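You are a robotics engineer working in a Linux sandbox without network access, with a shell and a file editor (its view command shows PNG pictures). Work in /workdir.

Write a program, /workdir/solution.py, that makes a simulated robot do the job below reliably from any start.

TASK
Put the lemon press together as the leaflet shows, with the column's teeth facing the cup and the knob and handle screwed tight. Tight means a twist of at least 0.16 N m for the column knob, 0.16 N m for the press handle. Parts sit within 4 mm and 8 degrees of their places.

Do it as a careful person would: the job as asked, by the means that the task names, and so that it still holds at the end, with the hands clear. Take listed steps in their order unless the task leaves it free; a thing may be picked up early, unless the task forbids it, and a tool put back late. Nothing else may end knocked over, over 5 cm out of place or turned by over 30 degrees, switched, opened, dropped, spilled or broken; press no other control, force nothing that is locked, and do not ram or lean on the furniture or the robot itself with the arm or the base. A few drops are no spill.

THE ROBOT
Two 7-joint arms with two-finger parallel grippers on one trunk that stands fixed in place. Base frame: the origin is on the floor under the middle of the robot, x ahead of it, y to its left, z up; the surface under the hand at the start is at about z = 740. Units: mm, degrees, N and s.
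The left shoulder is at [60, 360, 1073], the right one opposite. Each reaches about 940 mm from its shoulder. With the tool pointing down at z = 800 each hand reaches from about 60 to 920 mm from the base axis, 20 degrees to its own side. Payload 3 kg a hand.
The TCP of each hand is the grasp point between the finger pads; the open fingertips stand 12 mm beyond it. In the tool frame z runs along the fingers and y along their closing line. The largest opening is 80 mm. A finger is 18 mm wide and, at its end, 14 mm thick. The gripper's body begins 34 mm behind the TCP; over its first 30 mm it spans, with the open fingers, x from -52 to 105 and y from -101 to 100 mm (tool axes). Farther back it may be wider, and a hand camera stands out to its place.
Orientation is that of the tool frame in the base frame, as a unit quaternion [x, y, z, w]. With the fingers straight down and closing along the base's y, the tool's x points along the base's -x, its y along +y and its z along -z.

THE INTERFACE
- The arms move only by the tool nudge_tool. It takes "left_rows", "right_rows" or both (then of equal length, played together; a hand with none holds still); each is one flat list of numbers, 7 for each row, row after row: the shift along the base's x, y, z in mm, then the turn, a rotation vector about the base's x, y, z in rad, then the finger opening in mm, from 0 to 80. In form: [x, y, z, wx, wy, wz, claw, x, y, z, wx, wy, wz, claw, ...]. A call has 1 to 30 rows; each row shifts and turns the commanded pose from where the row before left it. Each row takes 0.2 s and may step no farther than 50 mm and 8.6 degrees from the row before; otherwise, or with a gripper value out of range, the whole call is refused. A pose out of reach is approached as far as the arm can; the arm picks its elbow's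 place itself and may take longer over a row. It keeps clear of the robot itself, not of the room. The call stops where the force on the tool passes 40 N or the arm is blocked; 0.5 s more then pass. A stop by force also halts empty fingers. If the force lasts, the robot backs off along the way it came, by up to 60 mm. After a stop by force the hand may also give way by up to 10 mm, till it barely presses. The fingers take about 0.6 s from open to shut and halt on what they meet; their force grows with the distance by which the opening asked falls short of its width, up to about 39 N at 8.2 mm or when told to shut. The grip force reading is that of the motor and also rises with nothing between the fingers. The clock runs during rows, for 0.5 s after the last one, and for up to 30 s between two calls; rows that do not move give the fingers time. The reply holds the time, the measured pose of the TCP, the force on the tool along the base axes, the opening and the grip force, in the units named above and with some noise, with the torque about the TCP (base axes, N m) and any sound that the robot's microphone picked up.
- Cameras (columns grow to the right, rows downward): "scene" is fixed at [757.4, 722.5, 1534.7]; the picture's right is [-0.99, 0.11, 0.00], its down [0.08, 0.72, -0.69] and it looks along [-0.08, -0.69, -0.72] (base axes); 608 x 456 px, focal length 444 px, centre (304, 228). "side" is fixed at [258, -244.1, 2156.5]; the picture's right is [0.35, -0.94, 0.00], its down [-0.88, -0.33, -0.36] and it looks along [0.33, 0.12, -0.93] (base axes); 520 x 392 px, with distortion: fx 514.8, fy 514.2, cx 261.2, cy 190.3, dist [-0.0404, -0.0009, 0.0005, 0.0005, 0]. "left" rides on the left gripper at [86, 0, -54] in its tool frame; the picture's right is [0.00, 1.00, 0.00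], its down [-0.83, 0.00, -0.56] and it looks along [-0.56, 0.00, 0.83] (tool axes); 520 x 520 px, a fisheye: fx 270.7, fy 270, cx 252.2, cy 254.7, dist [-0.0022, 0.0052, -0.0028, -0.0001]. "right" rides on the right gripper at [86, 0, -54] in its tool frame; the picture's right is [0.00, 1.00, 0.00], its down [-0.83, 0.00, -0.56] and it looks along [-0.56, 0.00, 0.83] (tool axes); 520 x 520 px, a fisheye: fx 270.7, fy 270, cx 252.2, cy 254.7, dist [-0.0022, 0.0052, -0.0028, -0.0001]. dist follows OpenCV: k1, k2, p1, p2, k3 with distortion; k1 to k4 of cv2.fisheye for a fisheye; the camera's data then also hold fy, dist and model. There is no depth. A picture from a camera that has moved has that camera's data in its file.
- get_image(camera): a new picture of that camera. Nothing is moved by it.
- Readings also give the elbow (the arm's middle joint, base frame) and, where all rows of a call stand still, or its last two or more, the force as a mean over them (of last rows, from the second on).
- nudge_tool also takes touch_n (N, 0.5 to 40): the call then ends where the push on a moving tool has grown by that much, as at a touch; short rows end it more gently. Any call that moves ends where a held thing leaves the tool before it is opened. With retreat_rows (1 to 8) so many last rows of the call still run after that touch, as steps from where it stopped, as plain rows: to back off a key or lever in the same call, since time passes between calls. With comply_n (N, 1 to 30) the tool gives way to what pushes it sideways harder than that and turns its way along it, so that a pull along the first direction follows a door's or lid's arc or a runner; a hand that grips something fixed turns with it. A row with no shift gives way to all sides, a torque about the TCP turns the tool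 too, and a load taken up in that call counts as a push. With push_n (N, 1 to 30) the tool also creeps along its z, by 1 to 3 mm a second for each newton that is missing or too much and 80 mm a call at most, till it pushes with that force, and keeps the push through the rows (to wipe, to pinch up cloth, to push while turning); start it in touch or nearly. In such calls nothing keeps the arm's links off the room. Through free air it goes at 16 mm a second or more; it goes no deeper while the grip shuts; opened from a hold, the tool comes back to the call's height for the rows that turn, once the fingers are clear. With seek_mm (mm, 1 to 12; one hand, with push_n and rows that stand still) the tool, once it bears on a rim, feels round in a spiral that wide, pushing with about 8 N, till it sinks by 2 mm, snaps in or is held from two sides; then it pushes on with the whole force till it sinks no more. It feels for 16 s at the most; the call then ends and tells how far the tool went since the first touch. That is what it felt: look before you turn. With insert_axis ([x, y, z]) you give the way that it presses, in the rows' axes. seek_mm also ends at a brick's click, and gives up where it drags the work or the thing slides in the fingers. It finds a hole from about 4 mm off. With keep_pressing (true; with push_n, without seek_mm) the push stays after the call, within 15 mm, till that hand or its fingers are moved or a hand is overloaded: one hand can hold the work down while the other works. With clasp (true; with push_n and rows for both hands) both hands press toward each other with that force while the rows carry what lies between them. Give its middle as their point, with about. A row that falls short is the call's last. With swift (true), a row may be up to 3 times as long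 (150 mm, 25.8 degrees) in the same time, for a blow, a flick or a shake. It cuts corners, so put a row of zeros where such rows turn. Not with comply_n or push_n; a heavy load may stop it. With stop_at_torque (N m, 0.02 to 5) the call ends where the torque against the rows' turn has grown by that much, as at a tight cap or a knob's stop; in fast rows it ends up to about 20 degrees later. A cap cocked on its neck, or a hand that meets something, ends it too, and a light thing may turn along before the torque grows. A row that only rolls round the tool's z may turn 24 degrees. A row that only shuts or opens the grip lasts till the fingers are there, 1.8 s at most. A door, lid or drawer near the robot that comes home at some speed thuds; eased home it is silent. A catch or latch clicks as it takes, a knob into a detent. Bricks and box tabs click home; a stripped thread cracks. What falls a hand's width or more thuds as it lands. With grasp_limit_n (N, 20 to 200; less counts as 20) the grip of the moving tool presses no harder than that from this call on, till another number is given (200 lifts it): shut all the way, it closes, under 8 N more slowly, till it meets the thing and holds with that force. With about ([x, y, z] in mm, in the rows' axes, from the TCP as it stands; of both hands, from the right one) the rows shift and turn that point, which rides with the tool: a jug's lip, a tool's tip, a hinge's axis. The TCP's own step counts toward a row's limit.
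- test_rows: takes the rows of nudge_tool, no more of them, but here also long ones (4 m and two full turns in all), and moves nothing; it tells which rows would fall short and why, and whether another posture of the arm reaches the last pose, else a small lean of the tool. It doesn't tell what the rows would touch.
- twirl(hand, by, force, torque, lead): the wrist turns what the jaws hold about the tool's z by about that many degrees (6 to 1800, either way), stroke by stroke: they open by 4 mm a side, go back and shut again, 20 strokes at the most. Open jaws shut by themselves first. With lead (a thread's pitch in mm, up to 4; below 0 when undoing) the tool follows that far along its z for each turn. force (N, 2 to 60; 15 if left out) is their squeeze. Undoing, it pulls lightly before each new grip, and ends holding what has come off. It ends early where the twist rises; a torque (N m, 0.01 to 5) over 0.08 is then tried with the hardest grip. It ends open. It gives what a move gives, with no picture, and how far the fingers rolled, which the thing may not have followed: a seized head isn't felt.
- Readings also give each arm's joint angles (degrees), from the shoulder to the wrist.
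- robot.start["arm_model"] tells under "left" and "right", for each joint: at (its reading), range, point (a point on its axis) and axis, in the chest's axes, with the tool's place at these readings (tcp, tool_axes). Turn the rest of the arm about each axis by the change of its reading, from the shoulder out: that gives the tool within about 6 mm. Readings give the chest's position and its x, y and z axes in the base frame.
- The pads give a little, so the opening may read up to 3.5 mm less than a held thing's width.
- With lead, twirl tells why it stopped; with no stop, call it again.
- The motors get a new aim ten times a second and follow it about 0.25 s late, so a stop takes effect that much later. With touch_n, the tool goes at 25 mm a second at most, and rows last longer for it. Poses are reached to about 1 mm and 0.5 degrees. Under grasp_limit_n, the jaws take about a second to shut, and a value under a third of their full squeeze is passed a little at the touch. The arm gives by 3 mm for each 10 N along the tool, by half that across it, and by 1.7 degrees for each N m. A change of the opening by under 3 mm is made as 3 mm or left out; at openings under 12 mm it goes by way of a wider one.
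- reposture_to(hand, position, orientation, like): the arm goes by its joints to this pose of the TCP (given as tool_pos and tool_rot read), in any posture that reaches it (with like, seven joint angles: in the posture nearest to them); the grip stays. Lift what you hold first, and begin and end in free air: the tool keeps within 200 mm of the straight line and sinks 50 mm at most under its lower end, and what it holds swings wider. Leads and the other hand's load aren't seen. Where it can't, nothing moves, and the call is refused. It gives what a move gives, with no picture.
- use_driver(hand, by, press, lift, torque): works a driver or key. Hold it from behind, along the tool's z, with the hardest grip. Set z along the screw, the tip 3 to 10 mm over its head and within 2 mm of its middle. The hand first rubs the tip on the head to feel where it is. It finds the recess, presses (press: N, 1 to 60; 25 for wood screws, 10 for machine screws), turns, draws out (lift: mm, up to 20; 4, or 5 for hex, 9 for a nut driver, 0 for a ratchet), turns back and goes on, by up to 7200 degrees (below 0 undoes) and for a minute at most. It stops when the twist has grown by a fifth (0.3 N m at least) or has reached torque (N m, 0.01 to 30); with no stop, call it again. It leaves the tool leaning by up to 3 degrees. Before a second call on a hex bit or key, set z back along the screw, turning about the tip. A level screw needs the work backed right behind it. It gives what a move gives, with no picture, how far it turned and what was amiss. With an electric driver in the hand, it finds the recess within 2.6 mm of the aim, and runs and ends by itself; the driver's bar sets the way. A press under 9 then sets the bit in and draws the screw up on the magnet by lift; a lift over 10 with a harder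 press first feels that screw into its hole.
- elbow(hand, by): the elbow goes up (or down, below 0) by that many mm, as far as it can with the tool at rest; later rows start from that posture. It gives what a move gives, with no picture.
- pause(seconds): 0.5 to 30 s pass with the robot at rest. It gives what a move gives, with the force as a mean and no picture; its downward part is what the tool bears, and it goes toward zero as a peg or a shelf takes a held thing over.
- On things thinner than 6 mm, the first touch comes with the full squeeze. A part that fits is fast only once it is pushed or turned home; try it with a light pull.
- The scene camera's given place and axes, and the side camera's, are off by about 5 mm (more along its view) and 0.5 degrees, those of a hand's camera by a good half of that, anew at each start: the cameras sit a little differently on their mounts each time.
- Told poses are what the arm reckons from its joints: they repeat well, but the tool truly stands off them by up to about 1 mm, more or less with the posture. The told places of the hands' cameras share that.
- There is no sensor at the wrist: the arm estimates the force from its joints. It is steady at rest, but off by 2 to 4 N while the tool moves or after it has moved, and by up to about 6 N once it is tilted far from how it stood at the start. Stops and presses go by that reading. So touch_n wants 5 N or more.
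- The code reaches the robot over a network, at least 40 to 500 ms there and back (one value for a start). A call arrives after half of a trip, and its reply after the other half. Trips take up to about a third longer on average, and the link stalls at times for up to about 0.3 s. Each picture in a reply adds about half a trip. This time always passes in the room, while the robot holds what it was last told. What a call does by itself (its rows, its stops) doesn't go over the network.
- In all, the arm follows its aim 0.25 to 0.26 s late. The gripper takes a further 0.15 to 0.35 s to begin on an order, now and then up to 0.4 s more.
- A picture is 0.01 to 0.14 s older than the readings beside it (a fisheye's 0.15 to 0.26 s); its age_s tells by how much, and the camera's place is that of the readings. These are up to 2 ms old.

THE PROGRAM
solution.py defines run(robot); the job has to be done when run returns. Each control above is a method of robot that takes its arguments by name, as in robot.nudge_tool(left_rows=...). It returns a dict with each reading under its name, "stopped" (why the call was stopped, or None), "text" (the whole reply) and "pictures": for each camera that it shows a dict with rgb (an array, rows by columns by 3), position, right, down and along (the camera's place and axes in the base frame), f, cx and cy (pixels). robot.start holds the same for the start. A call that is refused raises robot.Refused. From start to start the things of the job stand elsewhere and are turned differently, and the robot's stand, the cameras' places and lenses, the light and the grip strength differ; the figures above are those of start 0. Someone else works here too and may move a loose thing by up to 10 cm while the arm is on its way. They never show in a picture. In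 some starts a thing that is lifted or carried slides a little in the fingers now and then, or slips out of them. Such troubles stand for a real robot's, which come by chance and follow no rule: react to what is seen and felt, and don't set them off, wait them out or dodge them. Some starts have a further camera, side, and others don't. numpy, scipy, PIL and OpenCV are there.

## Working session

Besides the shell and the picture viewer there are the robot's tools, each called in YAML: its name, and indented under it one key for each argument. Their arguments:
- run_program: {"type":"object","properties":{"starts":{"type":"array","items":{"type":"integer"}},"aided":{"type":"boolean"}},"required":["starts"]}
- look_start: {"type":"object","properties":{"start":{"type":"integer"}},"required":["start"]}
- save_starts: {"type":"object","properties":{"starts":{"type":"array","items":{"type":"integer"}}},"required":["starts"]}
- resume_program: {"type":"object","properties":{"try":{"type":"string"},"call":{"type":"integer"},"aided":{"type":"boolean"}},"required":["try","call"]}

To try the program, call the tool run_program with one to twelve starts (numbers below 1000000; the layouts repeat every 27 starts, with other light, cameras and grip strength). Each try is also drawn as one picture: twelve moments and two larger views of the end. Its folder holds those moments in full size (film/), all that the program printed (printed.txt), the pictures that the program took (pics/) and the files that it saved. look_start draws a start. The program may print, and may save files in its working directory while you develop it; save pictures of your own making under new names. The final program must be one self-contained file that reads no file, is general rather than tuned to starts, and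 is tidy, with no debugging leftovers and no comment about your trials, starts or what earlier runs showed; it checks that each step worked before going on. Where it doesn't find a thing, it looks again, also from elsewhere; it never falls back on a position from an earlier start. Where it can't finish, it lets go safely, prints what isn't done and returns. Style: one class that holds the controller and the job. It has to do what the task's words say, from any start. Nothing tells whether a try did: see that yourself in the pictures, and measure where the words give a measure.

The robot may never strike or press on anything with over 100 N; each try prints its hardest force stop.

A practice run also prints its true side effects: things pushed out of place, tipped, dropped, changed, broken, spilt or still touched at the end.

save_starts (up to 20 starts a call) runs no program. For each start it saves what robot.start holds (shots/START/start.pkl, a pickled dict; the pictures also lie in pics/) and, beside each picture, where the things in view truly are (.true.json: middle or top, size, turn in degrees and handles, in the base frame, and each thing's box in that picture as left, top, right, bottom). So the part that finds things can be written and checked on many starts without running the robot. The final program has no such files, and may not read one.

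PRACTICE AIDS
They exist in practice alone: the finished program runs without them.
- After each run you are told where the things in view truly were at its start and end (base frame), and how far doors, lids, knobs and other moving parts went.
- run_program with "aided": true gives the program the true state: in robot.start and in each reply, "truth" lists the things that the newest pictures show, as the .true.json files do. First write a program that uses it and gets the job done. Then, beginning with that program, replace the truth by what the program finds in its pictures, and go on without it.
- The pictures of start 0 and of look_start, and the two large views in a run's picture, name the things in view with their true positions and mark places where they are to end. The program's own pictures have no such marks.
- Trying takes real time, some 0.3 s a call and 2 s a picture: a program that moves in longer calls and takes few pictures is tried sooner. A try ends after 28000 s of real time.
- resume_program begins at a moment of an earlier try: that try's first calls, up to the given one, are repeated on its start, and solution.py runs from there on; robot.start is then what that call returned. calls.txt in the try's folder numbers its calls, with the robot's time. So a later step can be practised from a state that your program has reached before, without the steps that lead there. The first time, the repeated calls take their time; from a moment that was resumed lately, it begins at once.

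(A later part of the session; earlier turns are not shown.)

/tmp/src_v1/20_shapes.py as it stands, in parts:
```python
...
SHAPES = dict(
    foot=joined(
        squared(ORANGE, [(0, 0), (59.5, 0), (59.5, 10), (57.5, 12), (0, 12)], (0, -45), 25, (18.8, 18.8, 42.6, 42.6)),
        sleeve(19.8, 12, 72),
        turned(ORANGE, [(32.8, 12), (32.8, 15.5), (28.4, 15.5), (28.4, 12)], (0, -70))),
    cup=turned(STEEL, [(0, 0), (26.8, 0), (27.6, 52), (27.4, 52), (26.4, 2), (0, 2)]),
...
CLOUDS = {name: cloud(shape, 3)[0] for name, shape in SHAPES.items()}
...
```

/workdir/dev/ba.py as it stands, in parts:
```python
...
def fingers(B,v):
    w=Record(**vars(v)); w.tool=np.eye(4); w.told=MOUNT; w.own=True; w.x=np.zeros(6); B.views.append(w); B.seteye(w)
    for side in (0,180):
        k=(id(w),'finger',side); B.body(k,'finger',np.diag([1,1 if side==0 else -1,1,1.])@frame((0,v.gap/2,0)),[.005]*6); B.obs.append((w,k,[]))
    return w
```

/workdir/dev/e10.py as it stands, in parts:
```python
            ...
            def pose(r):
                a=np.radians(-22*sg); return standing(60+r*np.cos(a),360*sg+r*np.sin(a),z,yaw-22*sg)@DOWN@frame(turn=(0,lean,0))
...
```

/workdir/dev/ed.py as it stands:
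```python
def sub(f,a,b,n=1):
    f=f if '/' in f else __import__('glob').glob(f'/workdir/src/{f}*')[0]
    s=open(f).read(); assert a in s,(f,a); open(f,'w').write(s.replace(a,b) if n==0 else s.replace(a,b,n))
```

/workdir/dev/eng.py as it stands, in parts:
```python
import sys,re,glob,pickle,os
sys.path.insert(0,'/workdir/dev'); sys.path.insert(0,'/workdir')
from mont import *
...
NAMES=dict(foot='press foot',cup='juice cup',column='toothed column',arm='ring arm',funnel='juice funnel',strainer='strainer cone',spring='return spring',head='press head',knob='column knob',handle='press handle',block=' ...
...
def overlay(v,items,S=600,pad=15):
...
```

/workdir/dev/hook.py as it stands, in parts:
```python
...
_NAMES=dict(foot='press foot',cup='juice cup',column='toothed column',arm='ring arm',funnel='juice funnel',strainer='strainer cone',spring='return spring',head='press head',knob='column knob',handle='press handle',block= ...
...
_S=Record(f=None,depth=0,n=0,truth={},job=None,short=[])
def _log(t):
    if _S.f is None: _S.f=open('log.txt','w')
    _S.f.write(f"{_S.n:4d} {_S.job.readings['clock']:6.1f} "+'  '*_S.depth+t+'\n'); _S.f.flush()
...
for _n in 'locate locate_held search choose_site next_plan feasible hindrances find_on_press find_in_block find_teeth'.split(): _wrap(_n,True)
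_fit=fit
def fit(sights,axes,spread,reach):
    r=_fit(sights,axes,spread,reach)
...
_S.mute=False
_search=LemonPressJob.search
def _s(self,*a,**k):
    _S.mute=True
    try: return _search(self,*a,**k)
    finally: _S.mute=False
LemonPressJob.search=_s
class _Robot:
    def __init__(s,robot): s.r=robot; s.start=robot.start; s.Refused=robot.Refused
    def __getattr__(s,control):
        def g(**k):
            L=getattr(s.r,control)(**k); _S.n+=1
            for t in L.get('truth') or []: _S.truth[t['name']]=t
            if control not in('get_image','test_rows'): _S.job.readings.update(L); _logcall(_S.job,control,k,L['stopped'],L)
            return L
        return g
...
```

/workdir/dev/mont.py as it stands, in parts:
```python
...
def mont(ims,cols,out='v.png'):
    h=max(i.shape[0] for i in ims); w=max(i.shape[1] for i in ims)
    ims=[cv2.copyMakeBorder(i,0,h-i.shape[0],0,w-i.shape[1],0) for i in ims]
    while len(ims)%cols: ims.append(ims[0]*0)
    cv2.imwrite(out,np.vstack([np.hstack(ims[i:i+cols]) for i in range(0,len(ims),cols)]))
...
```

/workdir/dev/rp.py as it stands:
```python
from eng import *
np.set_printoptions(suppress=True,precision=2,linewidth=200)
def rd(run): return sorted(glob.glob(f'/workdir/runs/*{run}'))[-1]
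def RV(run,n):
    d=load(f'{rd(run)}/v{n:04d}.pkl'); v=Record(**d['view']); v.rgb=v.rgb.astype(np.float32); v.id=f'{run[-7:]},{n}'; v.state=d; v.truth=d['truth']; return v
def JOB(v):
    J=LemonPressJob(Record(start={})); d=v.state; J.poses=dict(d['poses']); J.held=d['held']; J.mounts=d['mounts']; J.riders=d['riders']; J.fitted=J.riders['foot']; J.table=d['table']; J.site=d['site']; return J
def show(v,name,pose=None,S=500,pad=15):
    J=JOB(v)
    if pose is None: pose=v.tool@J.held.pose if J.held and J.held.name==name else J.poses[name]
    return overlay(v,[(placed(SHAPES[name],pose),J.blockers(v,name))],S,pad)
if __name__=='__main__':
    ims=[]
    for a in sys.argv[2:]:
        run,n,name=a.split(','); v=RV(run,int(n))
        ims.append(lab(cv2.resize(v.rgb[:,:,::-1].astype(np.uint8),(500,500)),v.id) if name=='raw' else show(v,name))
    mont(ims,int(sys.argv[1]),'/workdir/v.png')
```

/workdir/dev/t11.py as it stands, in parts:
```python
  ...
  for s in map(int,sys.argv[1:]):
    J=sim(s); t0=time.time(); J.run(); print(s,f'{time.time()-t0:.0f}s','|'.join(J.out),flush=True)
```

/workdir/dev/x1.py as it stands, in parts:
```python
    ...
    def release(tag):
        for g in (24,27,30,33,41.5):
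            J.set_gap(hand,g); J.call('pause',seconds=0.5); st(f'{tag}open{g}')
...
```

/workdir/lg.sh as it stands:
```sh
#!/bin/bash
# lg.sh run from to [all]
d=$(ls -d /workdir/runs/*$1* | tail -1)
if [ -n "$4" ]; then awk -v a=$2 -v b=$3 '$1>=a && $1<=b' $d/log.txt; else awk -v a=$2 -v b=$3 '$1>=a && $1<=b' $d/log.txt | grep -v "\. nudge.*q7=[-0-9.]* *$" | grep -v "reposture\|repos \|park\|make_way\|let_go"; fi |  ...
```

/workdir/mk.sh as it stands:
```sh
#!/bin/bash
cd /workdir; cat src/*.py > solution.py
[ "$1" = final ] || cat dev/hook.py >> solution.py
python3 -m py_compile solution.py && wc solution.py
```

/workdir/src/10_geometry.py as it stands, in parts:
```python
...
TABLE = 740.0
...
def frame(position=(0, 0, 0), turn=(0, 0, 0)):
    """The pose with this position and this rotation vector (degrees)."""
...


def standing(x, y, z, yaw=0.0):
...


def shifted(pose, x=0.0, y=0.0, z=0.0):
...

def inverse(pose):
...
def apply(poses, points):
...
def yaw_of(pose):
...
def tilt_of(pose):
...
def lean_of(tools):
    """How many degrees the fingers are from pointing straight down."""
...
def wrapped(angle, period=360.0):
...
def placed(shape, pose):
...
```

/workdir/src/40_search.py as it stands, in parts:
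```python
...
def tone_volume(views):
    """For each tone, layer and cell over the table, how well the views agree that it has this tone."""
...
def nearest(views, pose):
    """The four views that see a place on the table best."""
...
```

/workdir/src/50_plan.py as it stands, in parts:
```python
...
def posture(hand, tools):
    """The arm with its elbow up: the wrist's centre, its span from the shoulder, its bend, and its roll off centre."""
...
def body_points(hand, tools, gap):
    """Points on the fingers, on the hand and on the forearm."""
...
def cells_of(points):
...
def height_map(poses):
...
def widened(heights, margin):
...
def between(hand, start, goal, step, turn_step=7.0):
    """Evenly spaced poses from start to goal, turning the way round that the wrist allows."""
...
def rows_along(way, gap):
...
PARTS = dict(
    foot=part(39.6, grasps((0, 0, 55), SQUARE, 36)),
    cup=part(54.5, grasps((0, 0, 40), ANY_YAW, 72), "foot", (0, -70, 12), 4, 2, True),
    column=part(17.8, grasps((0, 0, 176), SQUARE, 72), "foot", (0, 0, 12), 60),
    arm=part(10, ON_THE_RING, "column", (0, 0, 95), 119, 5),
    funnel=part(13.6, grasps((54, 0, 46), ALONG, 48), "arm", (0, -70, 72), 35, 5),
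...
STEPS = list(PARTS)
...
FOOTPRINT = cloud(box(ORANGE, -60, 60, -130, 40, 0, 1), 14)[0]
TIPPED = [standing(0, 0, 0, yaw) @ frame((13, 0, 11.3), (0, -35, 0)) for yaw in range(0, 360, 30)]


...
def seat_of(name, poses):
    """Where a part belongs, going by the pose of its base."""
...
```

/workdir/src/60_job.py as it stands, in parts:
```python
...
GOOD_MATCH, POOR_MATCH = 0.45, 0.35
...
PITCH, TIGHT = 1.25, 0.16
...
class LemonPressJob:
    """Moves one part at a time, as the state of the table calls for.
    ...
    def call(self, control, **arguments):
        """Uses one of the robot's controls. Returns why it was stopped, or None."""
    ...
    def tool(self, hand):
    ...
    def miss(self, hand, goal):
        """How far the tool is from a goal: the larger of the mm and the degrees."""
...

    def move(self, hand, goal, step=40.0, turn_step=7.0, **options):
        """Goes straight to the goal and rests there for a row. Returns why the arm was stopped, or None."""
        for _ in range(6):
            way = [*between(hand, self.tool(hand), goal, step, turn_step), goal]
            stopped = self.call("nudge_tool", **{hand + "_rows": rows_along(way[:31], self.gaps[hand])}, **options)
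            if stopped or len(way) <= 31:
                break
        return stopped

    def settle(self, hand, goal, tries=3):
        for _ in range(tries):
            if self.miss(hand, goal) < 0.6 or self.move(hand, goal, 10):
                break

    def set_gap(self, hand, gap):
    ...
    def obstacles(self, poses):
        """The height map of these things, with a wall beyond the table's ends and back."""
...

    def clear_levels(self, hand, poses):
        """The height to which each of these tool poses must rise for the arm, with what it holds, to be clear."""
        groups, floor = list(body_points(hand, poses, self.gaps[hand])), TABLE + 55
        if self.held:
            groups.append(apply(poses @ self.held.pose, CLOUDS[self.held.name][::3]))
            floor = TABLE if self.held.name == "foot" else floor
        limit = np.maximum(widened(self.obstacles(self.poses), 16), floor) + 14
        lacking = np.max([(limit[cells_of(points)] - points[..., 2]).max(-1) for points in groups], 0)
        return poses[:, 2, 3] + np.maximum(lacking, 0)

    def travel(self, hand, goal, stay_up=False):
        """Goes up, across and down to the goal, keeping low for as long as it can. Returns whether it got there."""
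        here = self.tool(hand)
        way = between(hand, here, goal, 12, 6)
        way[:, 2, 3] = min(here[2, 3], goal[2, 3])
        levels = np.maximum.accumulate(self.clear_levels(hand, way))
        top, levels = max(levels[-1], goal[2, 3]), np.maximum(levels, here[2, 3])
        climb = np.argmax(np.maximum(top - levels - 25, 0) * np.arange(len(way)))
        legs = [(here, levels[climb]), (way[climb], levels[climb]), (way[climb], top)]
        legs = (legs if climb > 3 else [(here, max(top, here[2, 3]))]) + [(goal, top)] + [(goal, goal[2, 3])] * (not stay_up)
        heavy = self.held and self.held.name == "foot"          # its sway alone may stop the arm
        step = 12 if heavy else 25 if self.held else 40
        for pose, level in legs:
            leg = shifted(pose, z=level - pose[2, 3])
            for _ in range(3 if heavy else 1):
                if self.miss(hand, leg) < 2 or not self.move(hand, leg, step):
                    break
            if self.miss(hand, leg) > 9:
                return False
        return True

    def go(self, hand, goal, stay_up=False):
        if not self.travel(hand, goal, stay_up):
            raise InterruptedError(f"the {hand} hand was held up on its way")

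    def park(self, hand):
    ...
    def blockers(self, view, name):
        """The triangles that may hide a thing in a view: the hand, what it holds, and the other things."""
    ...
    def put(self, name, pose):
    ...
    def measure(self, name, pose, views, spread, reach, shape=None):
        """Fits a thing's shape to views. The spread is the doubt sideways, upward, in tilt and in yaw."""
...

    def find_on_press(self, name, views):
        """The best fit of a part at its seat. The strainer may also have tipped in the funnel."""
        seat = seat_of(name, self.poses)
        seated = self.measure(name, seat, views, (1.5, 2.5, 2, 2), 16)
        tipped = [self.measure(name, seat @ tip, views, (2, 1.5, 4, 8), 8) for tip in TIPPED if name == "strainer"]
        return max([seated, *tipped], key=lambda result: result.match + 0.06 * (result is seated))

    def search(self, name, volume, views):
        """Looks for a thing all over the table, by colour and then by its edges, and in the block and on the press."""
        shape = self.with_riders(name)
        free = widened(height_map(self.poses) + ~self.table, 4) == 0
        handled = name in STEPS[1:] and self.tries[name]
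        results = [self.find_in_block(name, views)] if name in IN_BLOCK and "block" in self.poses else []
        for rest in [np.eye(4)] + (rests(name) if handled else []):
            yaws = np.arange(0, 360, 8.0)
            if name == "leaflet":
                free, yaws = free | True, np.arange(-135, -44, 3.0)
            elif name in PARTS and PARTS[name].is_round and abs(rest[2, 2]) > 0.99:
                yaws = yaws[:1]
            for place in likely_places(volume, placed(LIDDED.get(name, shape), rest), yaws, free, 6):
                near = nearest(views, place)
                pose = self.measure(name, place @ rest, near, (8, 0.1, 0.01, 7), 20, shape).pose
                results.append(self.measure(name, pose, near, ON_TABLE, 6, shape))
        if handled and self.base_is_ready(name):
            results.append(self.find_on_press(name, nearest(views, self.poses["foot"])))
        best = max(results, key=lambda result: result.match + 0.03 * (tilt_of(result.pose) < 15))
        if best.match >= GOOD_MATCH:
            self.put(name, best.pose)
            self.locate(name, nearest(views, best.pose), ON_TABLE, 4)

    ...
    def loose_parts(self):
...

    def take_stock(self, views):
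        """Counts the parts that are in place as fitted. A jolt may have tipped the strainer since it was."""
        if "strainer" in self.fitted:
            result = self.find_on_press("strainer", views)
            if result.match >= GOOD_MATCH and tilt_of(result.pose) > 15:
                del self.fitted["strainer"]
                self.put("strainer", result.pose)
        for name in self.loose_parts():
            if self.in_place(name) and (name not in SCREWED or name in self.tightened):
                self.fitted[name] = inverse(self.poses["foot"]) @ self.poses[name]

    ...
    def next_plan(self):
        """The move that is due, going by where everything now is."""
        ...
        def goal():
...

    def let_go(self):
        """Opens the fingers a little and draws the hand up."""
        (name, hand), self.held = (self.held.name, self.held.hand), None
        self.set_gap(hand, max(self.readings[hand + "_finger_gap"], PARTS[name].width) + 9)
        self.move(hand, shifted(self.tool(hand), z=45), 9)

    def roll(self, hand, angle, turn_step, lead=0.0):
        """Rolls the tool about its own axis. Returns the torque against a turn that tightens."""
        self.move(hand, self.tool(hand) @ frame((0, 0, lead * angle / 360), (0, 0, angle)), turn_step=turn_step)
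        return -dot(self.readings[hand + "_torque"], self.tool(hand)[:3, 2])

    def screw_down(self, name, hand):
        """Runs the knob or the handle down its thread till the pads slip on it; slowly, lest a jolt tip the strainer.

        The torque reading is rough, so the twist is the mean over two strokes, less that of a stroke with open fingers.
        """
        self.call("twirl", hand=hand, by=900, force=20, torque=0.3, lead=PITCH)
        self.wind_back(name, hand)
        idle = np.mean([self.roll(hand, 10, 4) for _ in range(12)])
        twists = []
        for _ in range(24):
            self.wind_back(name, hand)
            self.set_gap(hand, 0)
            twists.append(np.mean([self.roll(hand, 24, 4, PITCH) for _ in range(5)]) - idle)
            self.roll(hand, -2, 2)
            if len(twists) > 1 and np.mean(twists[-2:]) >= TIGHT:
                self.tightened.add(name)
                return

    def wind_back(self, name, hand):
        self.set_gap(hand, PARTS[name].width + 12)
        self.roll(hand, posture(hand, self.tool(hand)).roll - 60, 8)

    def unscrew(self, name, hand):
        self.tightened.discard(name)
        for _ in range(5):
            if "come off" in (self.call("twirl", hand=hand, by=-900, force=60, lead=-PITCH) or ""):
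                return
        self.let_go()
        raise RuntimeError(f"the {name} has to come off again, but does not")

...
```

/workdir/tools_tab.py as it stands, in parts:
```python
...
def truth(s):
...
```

```bash
cd /workdir; cat > /tmp/edit4.py <<'EOF'
import sys; sys.path.insert(0,'/workdir/dev')
from ed import sub
sub('50','''TIPPED = [standing(0, 0, 0, yaw) @ frame((13, 0, 11.3), (0, -35, 0)) for yaw in range(0, 360, 30)]
''','''JOLTED = dict(                                                  # how a part may lie off its seat after a jolt
    funnel=[standing(0, 0, 0, yaw) for yaw in (-40, -27, -14, 14, 27, 40)],
    strainer=[standing(0, 0, 24.5, yaw) @ frame(turn=(0, tilt, 0)) @ frame((0, 0, -18))
              for tilt in (15, 26, 37) for yaw in range(0, 360, 30)])
''')
s=open('/workdir/src/60_job.py').read()
a=s.index('    def find_on_press('); b=s.index('    def search(')
s=s[:a]+'''    def find_on_press(self, name, views):
        """The best fit of a part at its seat, or as a jolt may have left it."""
        seat = seat_of(name, self.poses)
        seated = self.measure(name, seat, views, (1.5, 2.5, 2, 2), 16)
        jolted = [self.measure(name, seat @ jolt, views, (2, 1.5, 4, 5), 8) for jolt in JOLTED.get(name, ())]
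        return max([seated, *jolted], key=lambda result: result.match + 0.03 * (result is seated))

'''+s[b:]
a=s.index('    def take_stock('); b=s.index('        for name in self.loose_parts():\n            if self.in_place')
s=s[:a]+'''    def take_stock(self, views):
        """Counts the parts that are in place as fitted, after a new look at those that a jolt may have shifted."""
        for name in JOLTED:
            result = name in self.fitted and self.find_on_press(name, views)
            if result and result.match >= GOOD_MATCH:
                del self.fitted[name]
                self.put(name, result.pose)
'''+s[b:]
a=s.index('    def let_go(self):'); b=s.index('    def roll(')
s=s[:a]+'''    def release(self, hand, gap):
        """Opens the fingers by stages: a sudden release may jolt the press."""
        grip = self.readings[hand + "_finger_gap"]
        for stage in (grip - 2, grip + 1, gap):
            self.set_gap(hand, max(stage, 0))

    def let_go(self):
        """Opens the fingers a little and draws the hand up."""
        (name, hand), self.held = (self.held.name, self.held.hand), None
        self.release(hand, max(self.readings[hand + "_finger_gap"], PARTS[name].width) + 9)
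        self.move(hand, shifted(self.tool(hand), z=45), 9)

'''+s[b:]
a=s.index('    def screw_down('); b=s.index('    def unscrew(')
s=s[:a]+'''    def screw_down(self, name, hand):
        """Runs the knob or the handle down its thread, stroke by stroke, till the pads slip on it.

        The torque reading is rough, so the twist is a mean over two strokes, less that of turns with open fingers.
        """
        idle, twists = [], []
        for _ in range(24):
            self.release(hand, PARTS[name].width + 12)
            self.roll(hand, posture(hand, self.tool(hand)).roll - 90, 8)
            if not idle:
                idle = [self.roll(hand, 15, 6) for _ in range(12)]
                continue
            self.set_gap(hand, 0)
            twists.append(np.mean([self.roll(hand, 30, 6, PITCH) for _ in range(6)]) - np.mean(idle))
            self.roll(hand, -2, 2)
            if len(twists) > 1 and np.mean(twists[-2:]) >= TIGHT:
                self.tightened.add(name)
                return

'''+s[b:]
open('/workdir/src/60_job.py','w').write(s)
EOF
python3 /tmp/edit4.py; cd dev; cat > t15.py <<'EOF'
from rp import *
for run,ids in (('031_start31',(284,286,289,291,293)),('031_start31',(334,336,340,342,344)),('031_start31',(498,500,503,505,507)),('031_start31',(610,613,616,618,620)),('031_start27',(350,352,356,358,360))):
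    V=[RV(run,n) for n in ids]; J=JOB(V[-1]); om=J.measure; log=[]
    J.measure=lambda *a:(log.append(om(*a)),log[-1])[1]
    for n in JOLTED:
        log.clear(); t0=time.time(); r=J.find_on_press(n,V); seat=seat_of(n,J.poses); t=V[-1].truth[NAMES[n]]
        f=lambda r:(lambda e:f"m{r.match:.2f} d{e[:3,3].round(0)} t{tilt_of(e):.0f} y{yaw_of(e):.0f}")(inverse(seat)@r.pose)
        print(ids[0],n,f'{time.time()-t0:.0f}s','seat',f(log[0]),'| best',' ; '.join(f(x) for x in sorted(log[1:],key=lambda x:-x.match)[:3]),'| true',t['yaw'],t['tilt'])
        J.put(n,r.pose)
EOF
OMP_NUM_THREADS=1 python3 t15.py 2>&1 | tail -20
```

```text
Traceback (most recent call last):
  File "/workdir/dev/t15.py", line 6, in <module>
    log.clear(); t0=time.time(); r=J.find_on_press(n,V); seat=seat_of(n,J.poses); t=V[-1].truth[NAMES[n]]
                    ^^^^
NameError: name 'time' is not defined. Did you forget to import 'time'?
```

```bash
cd /workdir/dev; sed -i '1s/.*/from eng import *\nimport time/' rp.py; OMP_NUM_THREADS=1 python3 t15.py 2>&1 | tail -20
```

```text
284 funnel 2s seat m0.66 d[ 0. -0. -0.] t1 y-0 | best m0.64 d[-0. -0. -1.] t1 y-14 ; m0.64 d[-0. -0. -1.] t1 y40 ; m0.64 d[ 0. -0. -1.] t1 y15 | true -100.0 2
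284 strainer 8s seat m0.70 d[0. 0. 2.] t1 y-0 | best m0.54 d[-0. -4.  4.] t15 y90 ; m0.53 d[ 1. -3.  4.] t14 y120 ; m0.53 d[-4.  1.  3.] t12 y-2 | true -61.0 2
334 funnel 4s seat m0.75 d[-0. -2.  0.] t1 y0 | best m0.70 d[-1. -2.  0.] t1 y36 ; m0.68 d[-0. -2.  0.] t1 y23 ; m0.68 d[ 0. -2.  0.] t1 y9 | true -100.0 2
334 strainer 7s seat m0.66 d[-0.  1.  1.] t0 y0 | best m0.59 d[-2.  3.  3.] t12 y-60 ; m0.59 d[4. 3. 6.] t11 y-149 ; m0.58 d[-2.  2.  3.] t11 y-29 | true -61.0 2
498 funnel 3s seat m0.64 d[ 0. -1.  0.] t0 y2 | best m0.73 d[ 0. -1.  1.] t1 y23 ; m0.67 d[ 0. -1.  1.] t0 y40 ; m0.65 d[ 1. -1.  0.] t0 y10 | true -77.0 2
498 strainer 6s seat m0.56 d[-0. -4. -1.] t3 y0 | best m0.74 d[-1.  7.  7.] t19 y-89 ; m0.74 d[-1.  7.  7.] t18 y-90 ; m0.73 d[-1.  7.  7.] t19 y-63 | true -47.0 21
610 funnel 2s seat m0.62 d[ 2. -0.  0.] t1 y-0 | best m0.67 d[2. 1. 0.] t1 y22 ; m0.63 d[ 2. -0.  0.] t1 y34 ; m0.62 d[ 1. -0.  0.] t1 y-27 | true -77.0 2
610 strainer 5s seat m0.49 d[-1. -1.  1.] t1 y0 | best m0.66 d[-1.  6.  8.] t16 y-61 ; m0.65 d[-1.  6.  8.] t18 y-88 ; m0.65 d[-1.  6.  8.] t16 y-90 | true -48.0 20
350 funnel 2s seat m0.75 d[-1. -1. -1.] t0 y1 | best m0.71 d[-0. -1. -1.] t0 y36 ; m0.68 d[-1. -1. -1.] t0 y10 ; m0.68 d[-1. -1. -1.] t0 y21 | true -60.0 2
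350 strainer 6s seat m0.69 d[ 1. -0.  1.] t1 y-0 | best m0.60 d[-4. -1.  5.] t9 y30 ; m0.59 d[-3. -2.  5.] t9 y60 ; m0.59 d[-4. -1.  5.] t10 y-1 | true 113.0 2
```

```bash
cd /workdir; cat > /tmp/edit5.py <<'EOF'
s=open('/workdir/src/60_job.py').read()
a=s.index('    def screw_down('); b=s.index('    def unscrew(')
s=s[:a]+'''    def screw_down(self, name, hand):
        """Runs the knob or the handle down its thread by half turns, till the pads slip on it.

        The torque reading is rough, so the twist is the mean over two strokes, less that of the first, free ones.
        """
        torques = []
        for _ in range(22):
            self.roll(hand, posture(hand, self.tool(hand)).roll - 90, 8)
            self.set_gap(hand, 0)
            torques.append(np.mean([self.roll(hand, 30, 7, PITCH) for _ in range(6)]))
            self.roll(hand, -2, 2)
            if len(torques) > 6 and np.mean(torques[-2:]) - np.mean(torques[:5]) >= TIGHT:
                self.tightened.add(name)
                return
            self.release(hand, PARTS[name].width + 12)

'''+s[b:]
open('/workdir/src/60_job.py','w').write(s)
h='/workdir/dev/hook.py'
s=open(h).read()
s=s.replace("""            if control not in('get_image','test_rows')""","""            _jolt()
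            if control not in('get_image','test_rows')""")
s=s.replace("""class _Robot:""","""_S.was=None
def _jolt():
    J=_S.job
    if 'strainer' not in J.fitted or _NAMES['strainer'] not in _S.truth: _S.was=None; return
    f,t=_S.truth[_NAMES['funnel']],_S.truth[_NAMES['strainer']]; now=np.array([f['yaw'],t['yaw'],t['tilt']])
    if _S.was is not None and abs(wrapped(now-_S.was)).max()>4: m=f'JOLT@{_S.n}{wrapped(now-_S.was)}'; _S.short.append(m); _log(m)
    _S.was=now
class _Robot:""")
s=s.replace("""_fit=fit
""","""_roll=LemonPressJob.roll
def _r(self,hand,angle,*a):
    r=_roll(self,hand,angle,*a); t=_S.truth.get(_NAMES[self.held.name])
    if angle==-2 and t: _log(f"stroke true {t['centre']} y{t['yaw']} t{t['tilt']}")
    return r
LemonPressJob.roll=_r
_fit=fit
""")
s=s.replace("""_search=LemonPressJob.search
def _s(self,*a,**k):
    _S.mute=True
    try: return _search(self,*a,**k)
    finally: _S.mute=False
LemonPressJob.search=_s
""","""def _muted(name):
    f=getattr(LemonPressJob,name)
    def g(self,*a,**k):
        was=_S.mute; _S.mute=True
        try: return f(self,*a,**k)
        finally: _S.mute=was
    setattr(LemonPressJob,name,g)
_muted('search'); _muted('find_on_press')
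""")
open(h,'w').write(s)
EOF
python3 /tmp/edit5.py; ./mk.sh; ./lg.sh 031_start38 84 100 all | cut -c1-170; grep "search cup\|locate cup" runs/031_start38/log.txt | sed 's/  */ /g' | cut -c1-160
```

```text
 1488  9135 78103 solution.py
 84 174.5 fit m0.73 s0.78 d[ 0.9 -0.4 -0. ] r[0.1 0.1 0. ]
 84 174.5 locate cup [v84] [4 0.30 0.30 3] 20 = 0.73 (725.3,501.0,739.8 y0.0 t0.1) ERR(0.3,-0.1,-0.2 y-86) truetilt 0 z740.0
 85 176.7 . nudge l (725.5,500.8,809.6 y-30.3 t0.1) g76.2/0 F[-0.8, 1.0, 0.0] T[-0.08, -0.06, 0.08] q7=-49.9 
 86 178.8 . nudge l (724.8,500.9,780.3 y-29.7 t0.4) g76.2/0 F[-0.2, 1.2, 0.7] T[-0.1, 0.09, 0.07] q7=-49.3 {'touch_n': 8} 
 87 180.8 . nudge l (726.0,501.0,779.4 y-30.2 t0.1) g76.2/0 F[-0.7, 0.4, -0.9] T[-0.01, -0.04, 0.05] q7=-50.1 
 88 182.0 . nudge l (725.0,500.2,779.3 y-30.2 t0.2) g76.2/0 F[0.0, 0.4, -0.9] T[0.02, 0.09, 0.03] q7=-50.1 
 89 183.9 . nudge l (724.9,500.2,779.3 y-29.8 t0.6) g55.1/44 F[-0.6, 0.4, 1.0] T[-0.02, -0.03, 0.03] q7=-49.2 
 89 183.9 < grasp = None 
 89 183.9 > lift <cup left cost 0.0 goal(701.2,41.1,753.4 y-39.7 t0.2) hold(0.0,-0.0,40.0 y-30.0 t0.0)>
 90 185.7 . nudge l (724.2,500.0,801.3 y-29.8 t0.6) g55.1/44 F[-1.1, -0.5, -1.8] T[0.08, 0.0, 0.01] q7=-48.9 
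 91 185.7 fit m0.79 s0.69 d[ 0.5 -0.1 -1.1] r[0.1 0. 0.1]
 91 185.7 fit m0.79 s0.69 d[ 0.6 -0.1 -1.1] r[0.1 0.1 0.5]
 91 185.7 locate_held [v91] = None inhand [ 0.2 -0.1 38.4] world(723.6,500.2,762.9 y-0.1 t0.2) ERR(-0.3,0.1,0.8 y-87) truetilt 0 z762.0
 91 185.7 < lift = None 
 91 185.7 > lower <cup left cost 0.0 goal(701.2,41.1,753.4 y-39.7 t0.2) hold(0.0,-0.0,40.0 y-30.0 t0.0)>
 92 187.8 . nudge l (724.6,500.6,847.7 y-29.8 t0.6) g55.1/44 F[-1.0, -0.7, -1.3] T[0.22, -0.02, -0.01] q7=-48.2 
 93 189.6 . nudge l (712.6,417.9,847.0 y-36.7 t0.4) g55.1/44 F[0.0, 1.3, 0.4] T[-0.01, 0.26, 0.13] q7=-47.3 
 94 191.3 . nudge l (712.0,419.8,928.3 y-36.6 t0.6) g55.1/44 F[0.1, 1.1, -0.6] T[-0.04, 0.07, 0.07] q7=-46.7 
 95 195.7 . nudge l (654.5,25.6,928.4 y-68.7 t0.7) g0.0/34 F[0.8, 0.9, 0.8] T[0.07, 0.08, 0.17] q7=-39.1 STOP row 17 (left hand): the held thing left the tool; the comman
 96 197.6 . pause l (654.5,25.6,928.2 y-68.7 t0.7) g0.0/34 F[0.5, 0.8, 0.6] T[0.06, 0.04, 0.16] q7=-39.1 {'seconds': 1} 
 96 197.6 !! the cup slipped out of the fingers
 96 197.6 > park left
 97 199.2 . nudge l (654.6,25.6,1030.7 y-68.7 t0.7) g0.0/35 F[-0.6, 0.7, -0.9] T[0.0, 0.05, 0.08] q7=-39.0 
 98 201.9 . repos l (419.6,399.7,1090.1 y0.2 t0.0) g0.0/34 F[-0.2, 1.2, 0.2] T[0.04, 0.02, 0.14] q7=-1.2 {'position': [420.0, 400.0, 1090.0], 'orientation': [0, 1, 0, 0],
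 98 201.9 < park = None 
 98 201.9 > survey 
 98 201.9 > park right
 98 201.9 < park = None 
 99 204.0 . nudge l (560.4,289.7,1089.7 y-0.3 t0.2) g80.0/0 F[-0.6, 1.6, 0.4] T[-0.23, 0.06, 0.05] q7=8.0 
 22 35.5 locate cup [v6 v8 v4 v10] [2 0.30 0.01 2] 4 = 0.83 (724.4,501.4,739.9 y-0.0 t0.0) ERR(-0.5,0.3,-0.1 y-86) truetilt 0 z740.0
 22 35.5 search cup arr [v4 v6 v8 v10 v14 v16 v18 v20] = None (724.4,501.4,739.9 y-0.0 t0.0) ERR(-0.5,0.3,-0.1 y-86) truetilt 0 z740.0
 84 174.5 locate cup [v84] [4 0.30 0.30 3] 20 = 0.73 (725.3,501.0,739.8 y0.0 t0.1) ERR(0.3,-0.1,-0.2 y-86) truetilt 0 z740.0
 118 234.6 search cup arr [v100 v102 v104 v106 v110 v112 v114 v116] = None 
 138 271.3 search cup arr [v120 v122 v124 v126 v130 v132 v134 v136] = None 
 158 308.1 search cup arr [v140 v142 v144 v146 v150 v152 v154 v156] = None 
```

```bash
cd /workdir/dev; OMP_NUM_THREADS=1 python3 - <<'EOF'
from rp import *
V=[RV('031_start38',n) for n in (100,102,104,106,110,112,114,116)]
print(V[-1].truth['juice cup'])
mont([lab(cv2.resize(v.rgb[:,:,::-1].astype(np.uint8),(420,420)),v.id) for v in (V[0],V[3],V[4],V[7])],4,'/workdir/v.png')
J=JOB(RV('031_start38',120)); print(np.argwhere(J.table).min(0)*4+[500,-660],np.argwhere(J.table).max(0)*4+[500,-660])
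EOF
```

```text
{'name': 'juice cup', 'centre': [545.0, -2.0, 767.0], 'size': [56.0, 55.0, 52.0], 'yaw': -98.0, 'tilt': 91, 'foot_top_z': [730.0, 804.0]}
[ 548 -544] [1064  604]
```

View /workdir/v.png

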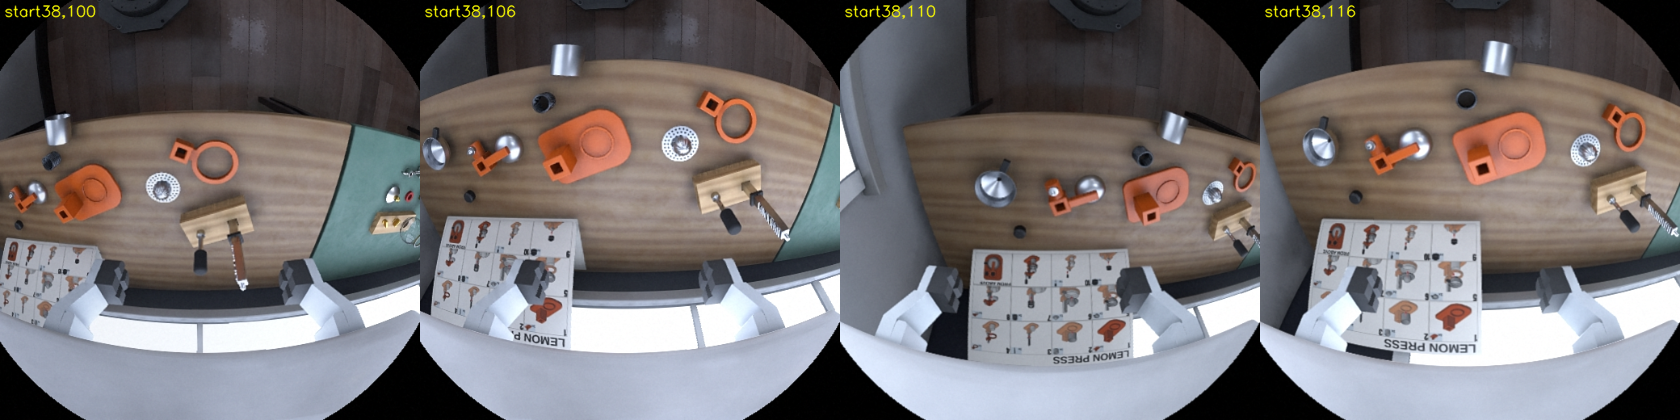

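```bash
cd /workdir; cat > /tmp/edit6.py <<'EOF'
import sys; sys.path.insert(0,'/workdir/dev')
from ed import sub
s=open('/workdir/src/60_job.py').read()
a=s.index('    def move('); b=s.index('    def settle(')
s=s[:a]+'''    def follow(self, hand, way, **options):
        """Goes through these poses, a row for each, and rests for a row. Returns why the arm was stopped, or None."""
        way = [*way, way[-1]]
        for first in range(0, len(way) - 1, 30):
            rows = rows_along(way[first:first + 31], self.gaps[hand])
            stopped = self.call("nudge_tool", **{hand + "_rows": rows}, **options)
            if stopped:
                return stopped
        return None

    def move(self, hand, goal, step=40.0, turn_step=7.0, **options):
        return self.follow(hand, between(hand, self.tool(hand), goal, step, turn_step), **options)

'''+s[b:]
a=s.index('    def clear_levels('); b=s.index('    def go(')
s=s[:a]+'''    def clear_levels(self, hand, poses):
        """The height to which each of these tool poses must rise for the arm, with what it holds, to be clear."""
        groups, floor = list(body_points(hand, poses, self.gaps[hand])), TABLE + 45
        if self.held:
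            groups.append(apply(poses @ self.held.pose, CLOUDS[self.held.name][::3]))
            floor = TABLE if self.held.name == "foot" else floor
        limit = np.maximum(widened(self.obstacles(self.poses), 20), floor) + 14
        lacking = np.max([(limit[cells_of(points)] - points[..., 2]).max(-1) for points in groups], 0)
        return poses[:, 2, 3] + np.maximum(lacking, 0)

    def route(self, hand, goal, step):
        """The way from above the tool to above the goal, over whatever is between. A load is kept low."""
        way = between(hand, self.tool(hand), goal, step)
        if self.held:
            way[1:-1, 2, 3] = way[:, 2, 3].min()
        rows = np.arange(len(way))
        way[:, 2, 3] = (self.clear_levels(hand, way) - 1.3 * step * abs(rows - rows[:, None])).max(1)
        return way

    def travel(self, hand, goal, stay_up=False):
        """Goes up, across and down to the goal. Returns whether it got there."""
        heavy = self.held and self.held.name == "foot"          # its sway alone may stop the arm
        step = 12 if heavy else 20 if self.held else 30
        for _ in range(4 if heavy else 1):
            way = self.route(hand, goal, step)
            end = way[-1] if stay_up else goal
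            stopped = self.miss(hand, way[0]) > 2 and self.move(hand, way[0], step)
            stopped = stopped or self.miss(hand, way[-1]) > 2 and self.follow(hand, way)
            if not stopped and self.miss(hand, way[-1]) < 9 and self.miss(hand, end) > 2:
                stopped = self.move(hand, end, step)
            if not stopped:
                break
        return self.miss(hand, end) < 9

'''+s[b:]
open('/workdir/src/60_job.py','w').write(s)
sub('60','''        free = widened(height_map(self.poses) + ~self.table, 4) == 0
        handled = name in STEPS[1:] and self.tries[name]
''','''        handled = name in STEPS[1:] and self.tries[name]
        free = (widened(height_map(self.poses), 4) == 0) & (widened(self.table.astype(np.uint8), 32 * bool(handled)) > 0)
''')
EOF
python3 /tmp/edit6.py; cd dev; cat > t16.py <<'EOF'
from rp import *
import sys
def views(run,ids): return [RV(run,n) for n in ids]
def JOB2(v):
    J=JOB(v); d=v.state; J.tries=d['tries']; J.tightened=d['tightened']; J.gaps=d['gaps']; J.reaches=lambda *a:True; return J
def desc(pl): return pl and f"{pl.name} {pl.hand} cost {pl.cost:.1f} pick lean{lean_of(pl.pick):.0f} put lean{lean_of(pl.goal@pl.hold):.0f} goal {pl.goal[:3,3].round()} t{tilt_of(pl.goal):.0f} base {pl.base}"
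if __name__=='__main__':
    run,name=sys.argv[1:3]; V=views(run,list(map(int,sys.argv[3:]))); J=JOB2(V[-1]); J.poses.pop(name,None)
    vol=tone_volume(V[:8]); om=J.measure; log=[]; J.measure=lambda *a:(log.append(om(*a)),log[-1])[1]
    t0=time.time(); J.search(name,vol,V); print(f'{time.time()-t0:.0f}s',V[-1].truth[NAMES[name]])
    for r in sorted(log,key=lambda r:-r.match)[:6]: print(f'{r.match:.2f}',apply(r.pose,CLOUDS[name]).mean(0).round(),r.pose[:3,2].round(2))
    if name in J.poses:
        mont([overlay(v,[(placed(SHAPES[name],J.poses[name]),J.blockers(v,name))],350) for v in nearest(V,J.poses[name])],4,'/workdir/v.png')
        t0=time.time(); print(desc(J.next_plan()),f'{time.time()-t0:.0f}s')
EOF
OMP_NUM_THREADS=1 python3 t16.py 031_start38 cup 100 102 104 106 110 112 114 116
```

```text
3s {'name': 'juice cup', 'centre': [545.0, -2.0, 767.0], 'size': [56.0, 55.0, 52.0], 'yaw': -98.0, 'tilt': 91, 'foot_top_z': [730.0, 804.0]}
0.34 [947. 588. 768.] [-0.01 -0.   -1.  ]
0.34 [950. 589. 768.] [-0.    0.01 -1.  ]
0.34 [948. 588. 768.] [-0.01 -0.   -1.  ]
0.34 [961. 574. 767.] [-0.95  0.31  0.04]
0.34 [949. 589. 768.] [-0.01  0.01 -1.  ]
0.33 [961. 574. 767.] [-0.95  0.31  0.03]
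```

```bash
cd /workdir; ls; wc -l src/*; cat mk.sh mx.sh; cat dev/t16.py
```

```text
__pycache__
at.sh
dev
lg.sh
mk.sh
mx.sh
pics
runs
shots
solution.py
src
start0
tab.txt
tools_tab.py
v.png
v2.png
v3.png
  145 src/10_geometry.py
   72 src/20_shapes.py
    5 src/25_consts.py
  164 src/30_vision.py
   94 src/40_search.py
  209 src/50_plan.py
  694 src/60_job.py
 1383 total
#!/bin/bash
cd /workdir; cat src/*.py > solution.py
[ "$1" = final ] || cat dev/hook.py >> solution.py
python3 -m py_compile solution.py && wc solution.py
#!/bin/bash
cd /workdir; cat src/*.py dev/hook.py $1 > solution.py; python3 -m py_compile solution.py
from rp import *
import sys
def views(run,ids): return [RV(run,n) for n in ids]
def JOB2(v):
    J=JOB(v); d=v.state; J.tries=d['tries']; J.tightened=d['tightened']; J.gaps=d['gaps']; J.reaches=lambda *a:True; return J
def desc(pl): return pl and f"{pl.name} {pl.hand} cost {pl.cost:.1f} pick lean{lean_of(pl.pick):.0f} put lean{lean_of(pl.goal@pl.hold):.0f} goal {pl.goal[:3,3].round()} t{tilt_of(pl.goal):.0f} base {pl.base}"
if __name__=='__main__':
    run,name=sys.argv[1:3]; V=views(run,list(map(int,sys.argv[3:]))); J=JOB2(V[-1]); J.poses.pop(name,None)
    vol=tone_volume(V[:8]); om=J.measure; log=[]; J.measure=lambda *a:(log.append(om(*a)),log[-1])[1]
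    t0=time.time(); J.search(name,vol,V); print(f'{time.time()-t0:.0f}s',V[-1].truth[NAMES[name]])
    for r in sorted(log,key=lambda r:-r.match)[:6]: print(f'{r.match:.2f}',apply(r.pose,CLOUDS[name]).mean(0).round(),r.pose[:3,2].round(2))
    if name in J.poses:
        mont([overlay(v,[(placed(SHAPES[name],J.poses[name]),J.blockers(v,name))],350) for v in nearest(V,J.poses[name])],4,'/workdir/v.png')
        t0=time.time(); print(desc(J.next_plan()),f'{time.time()-t0:.0f}s')
```

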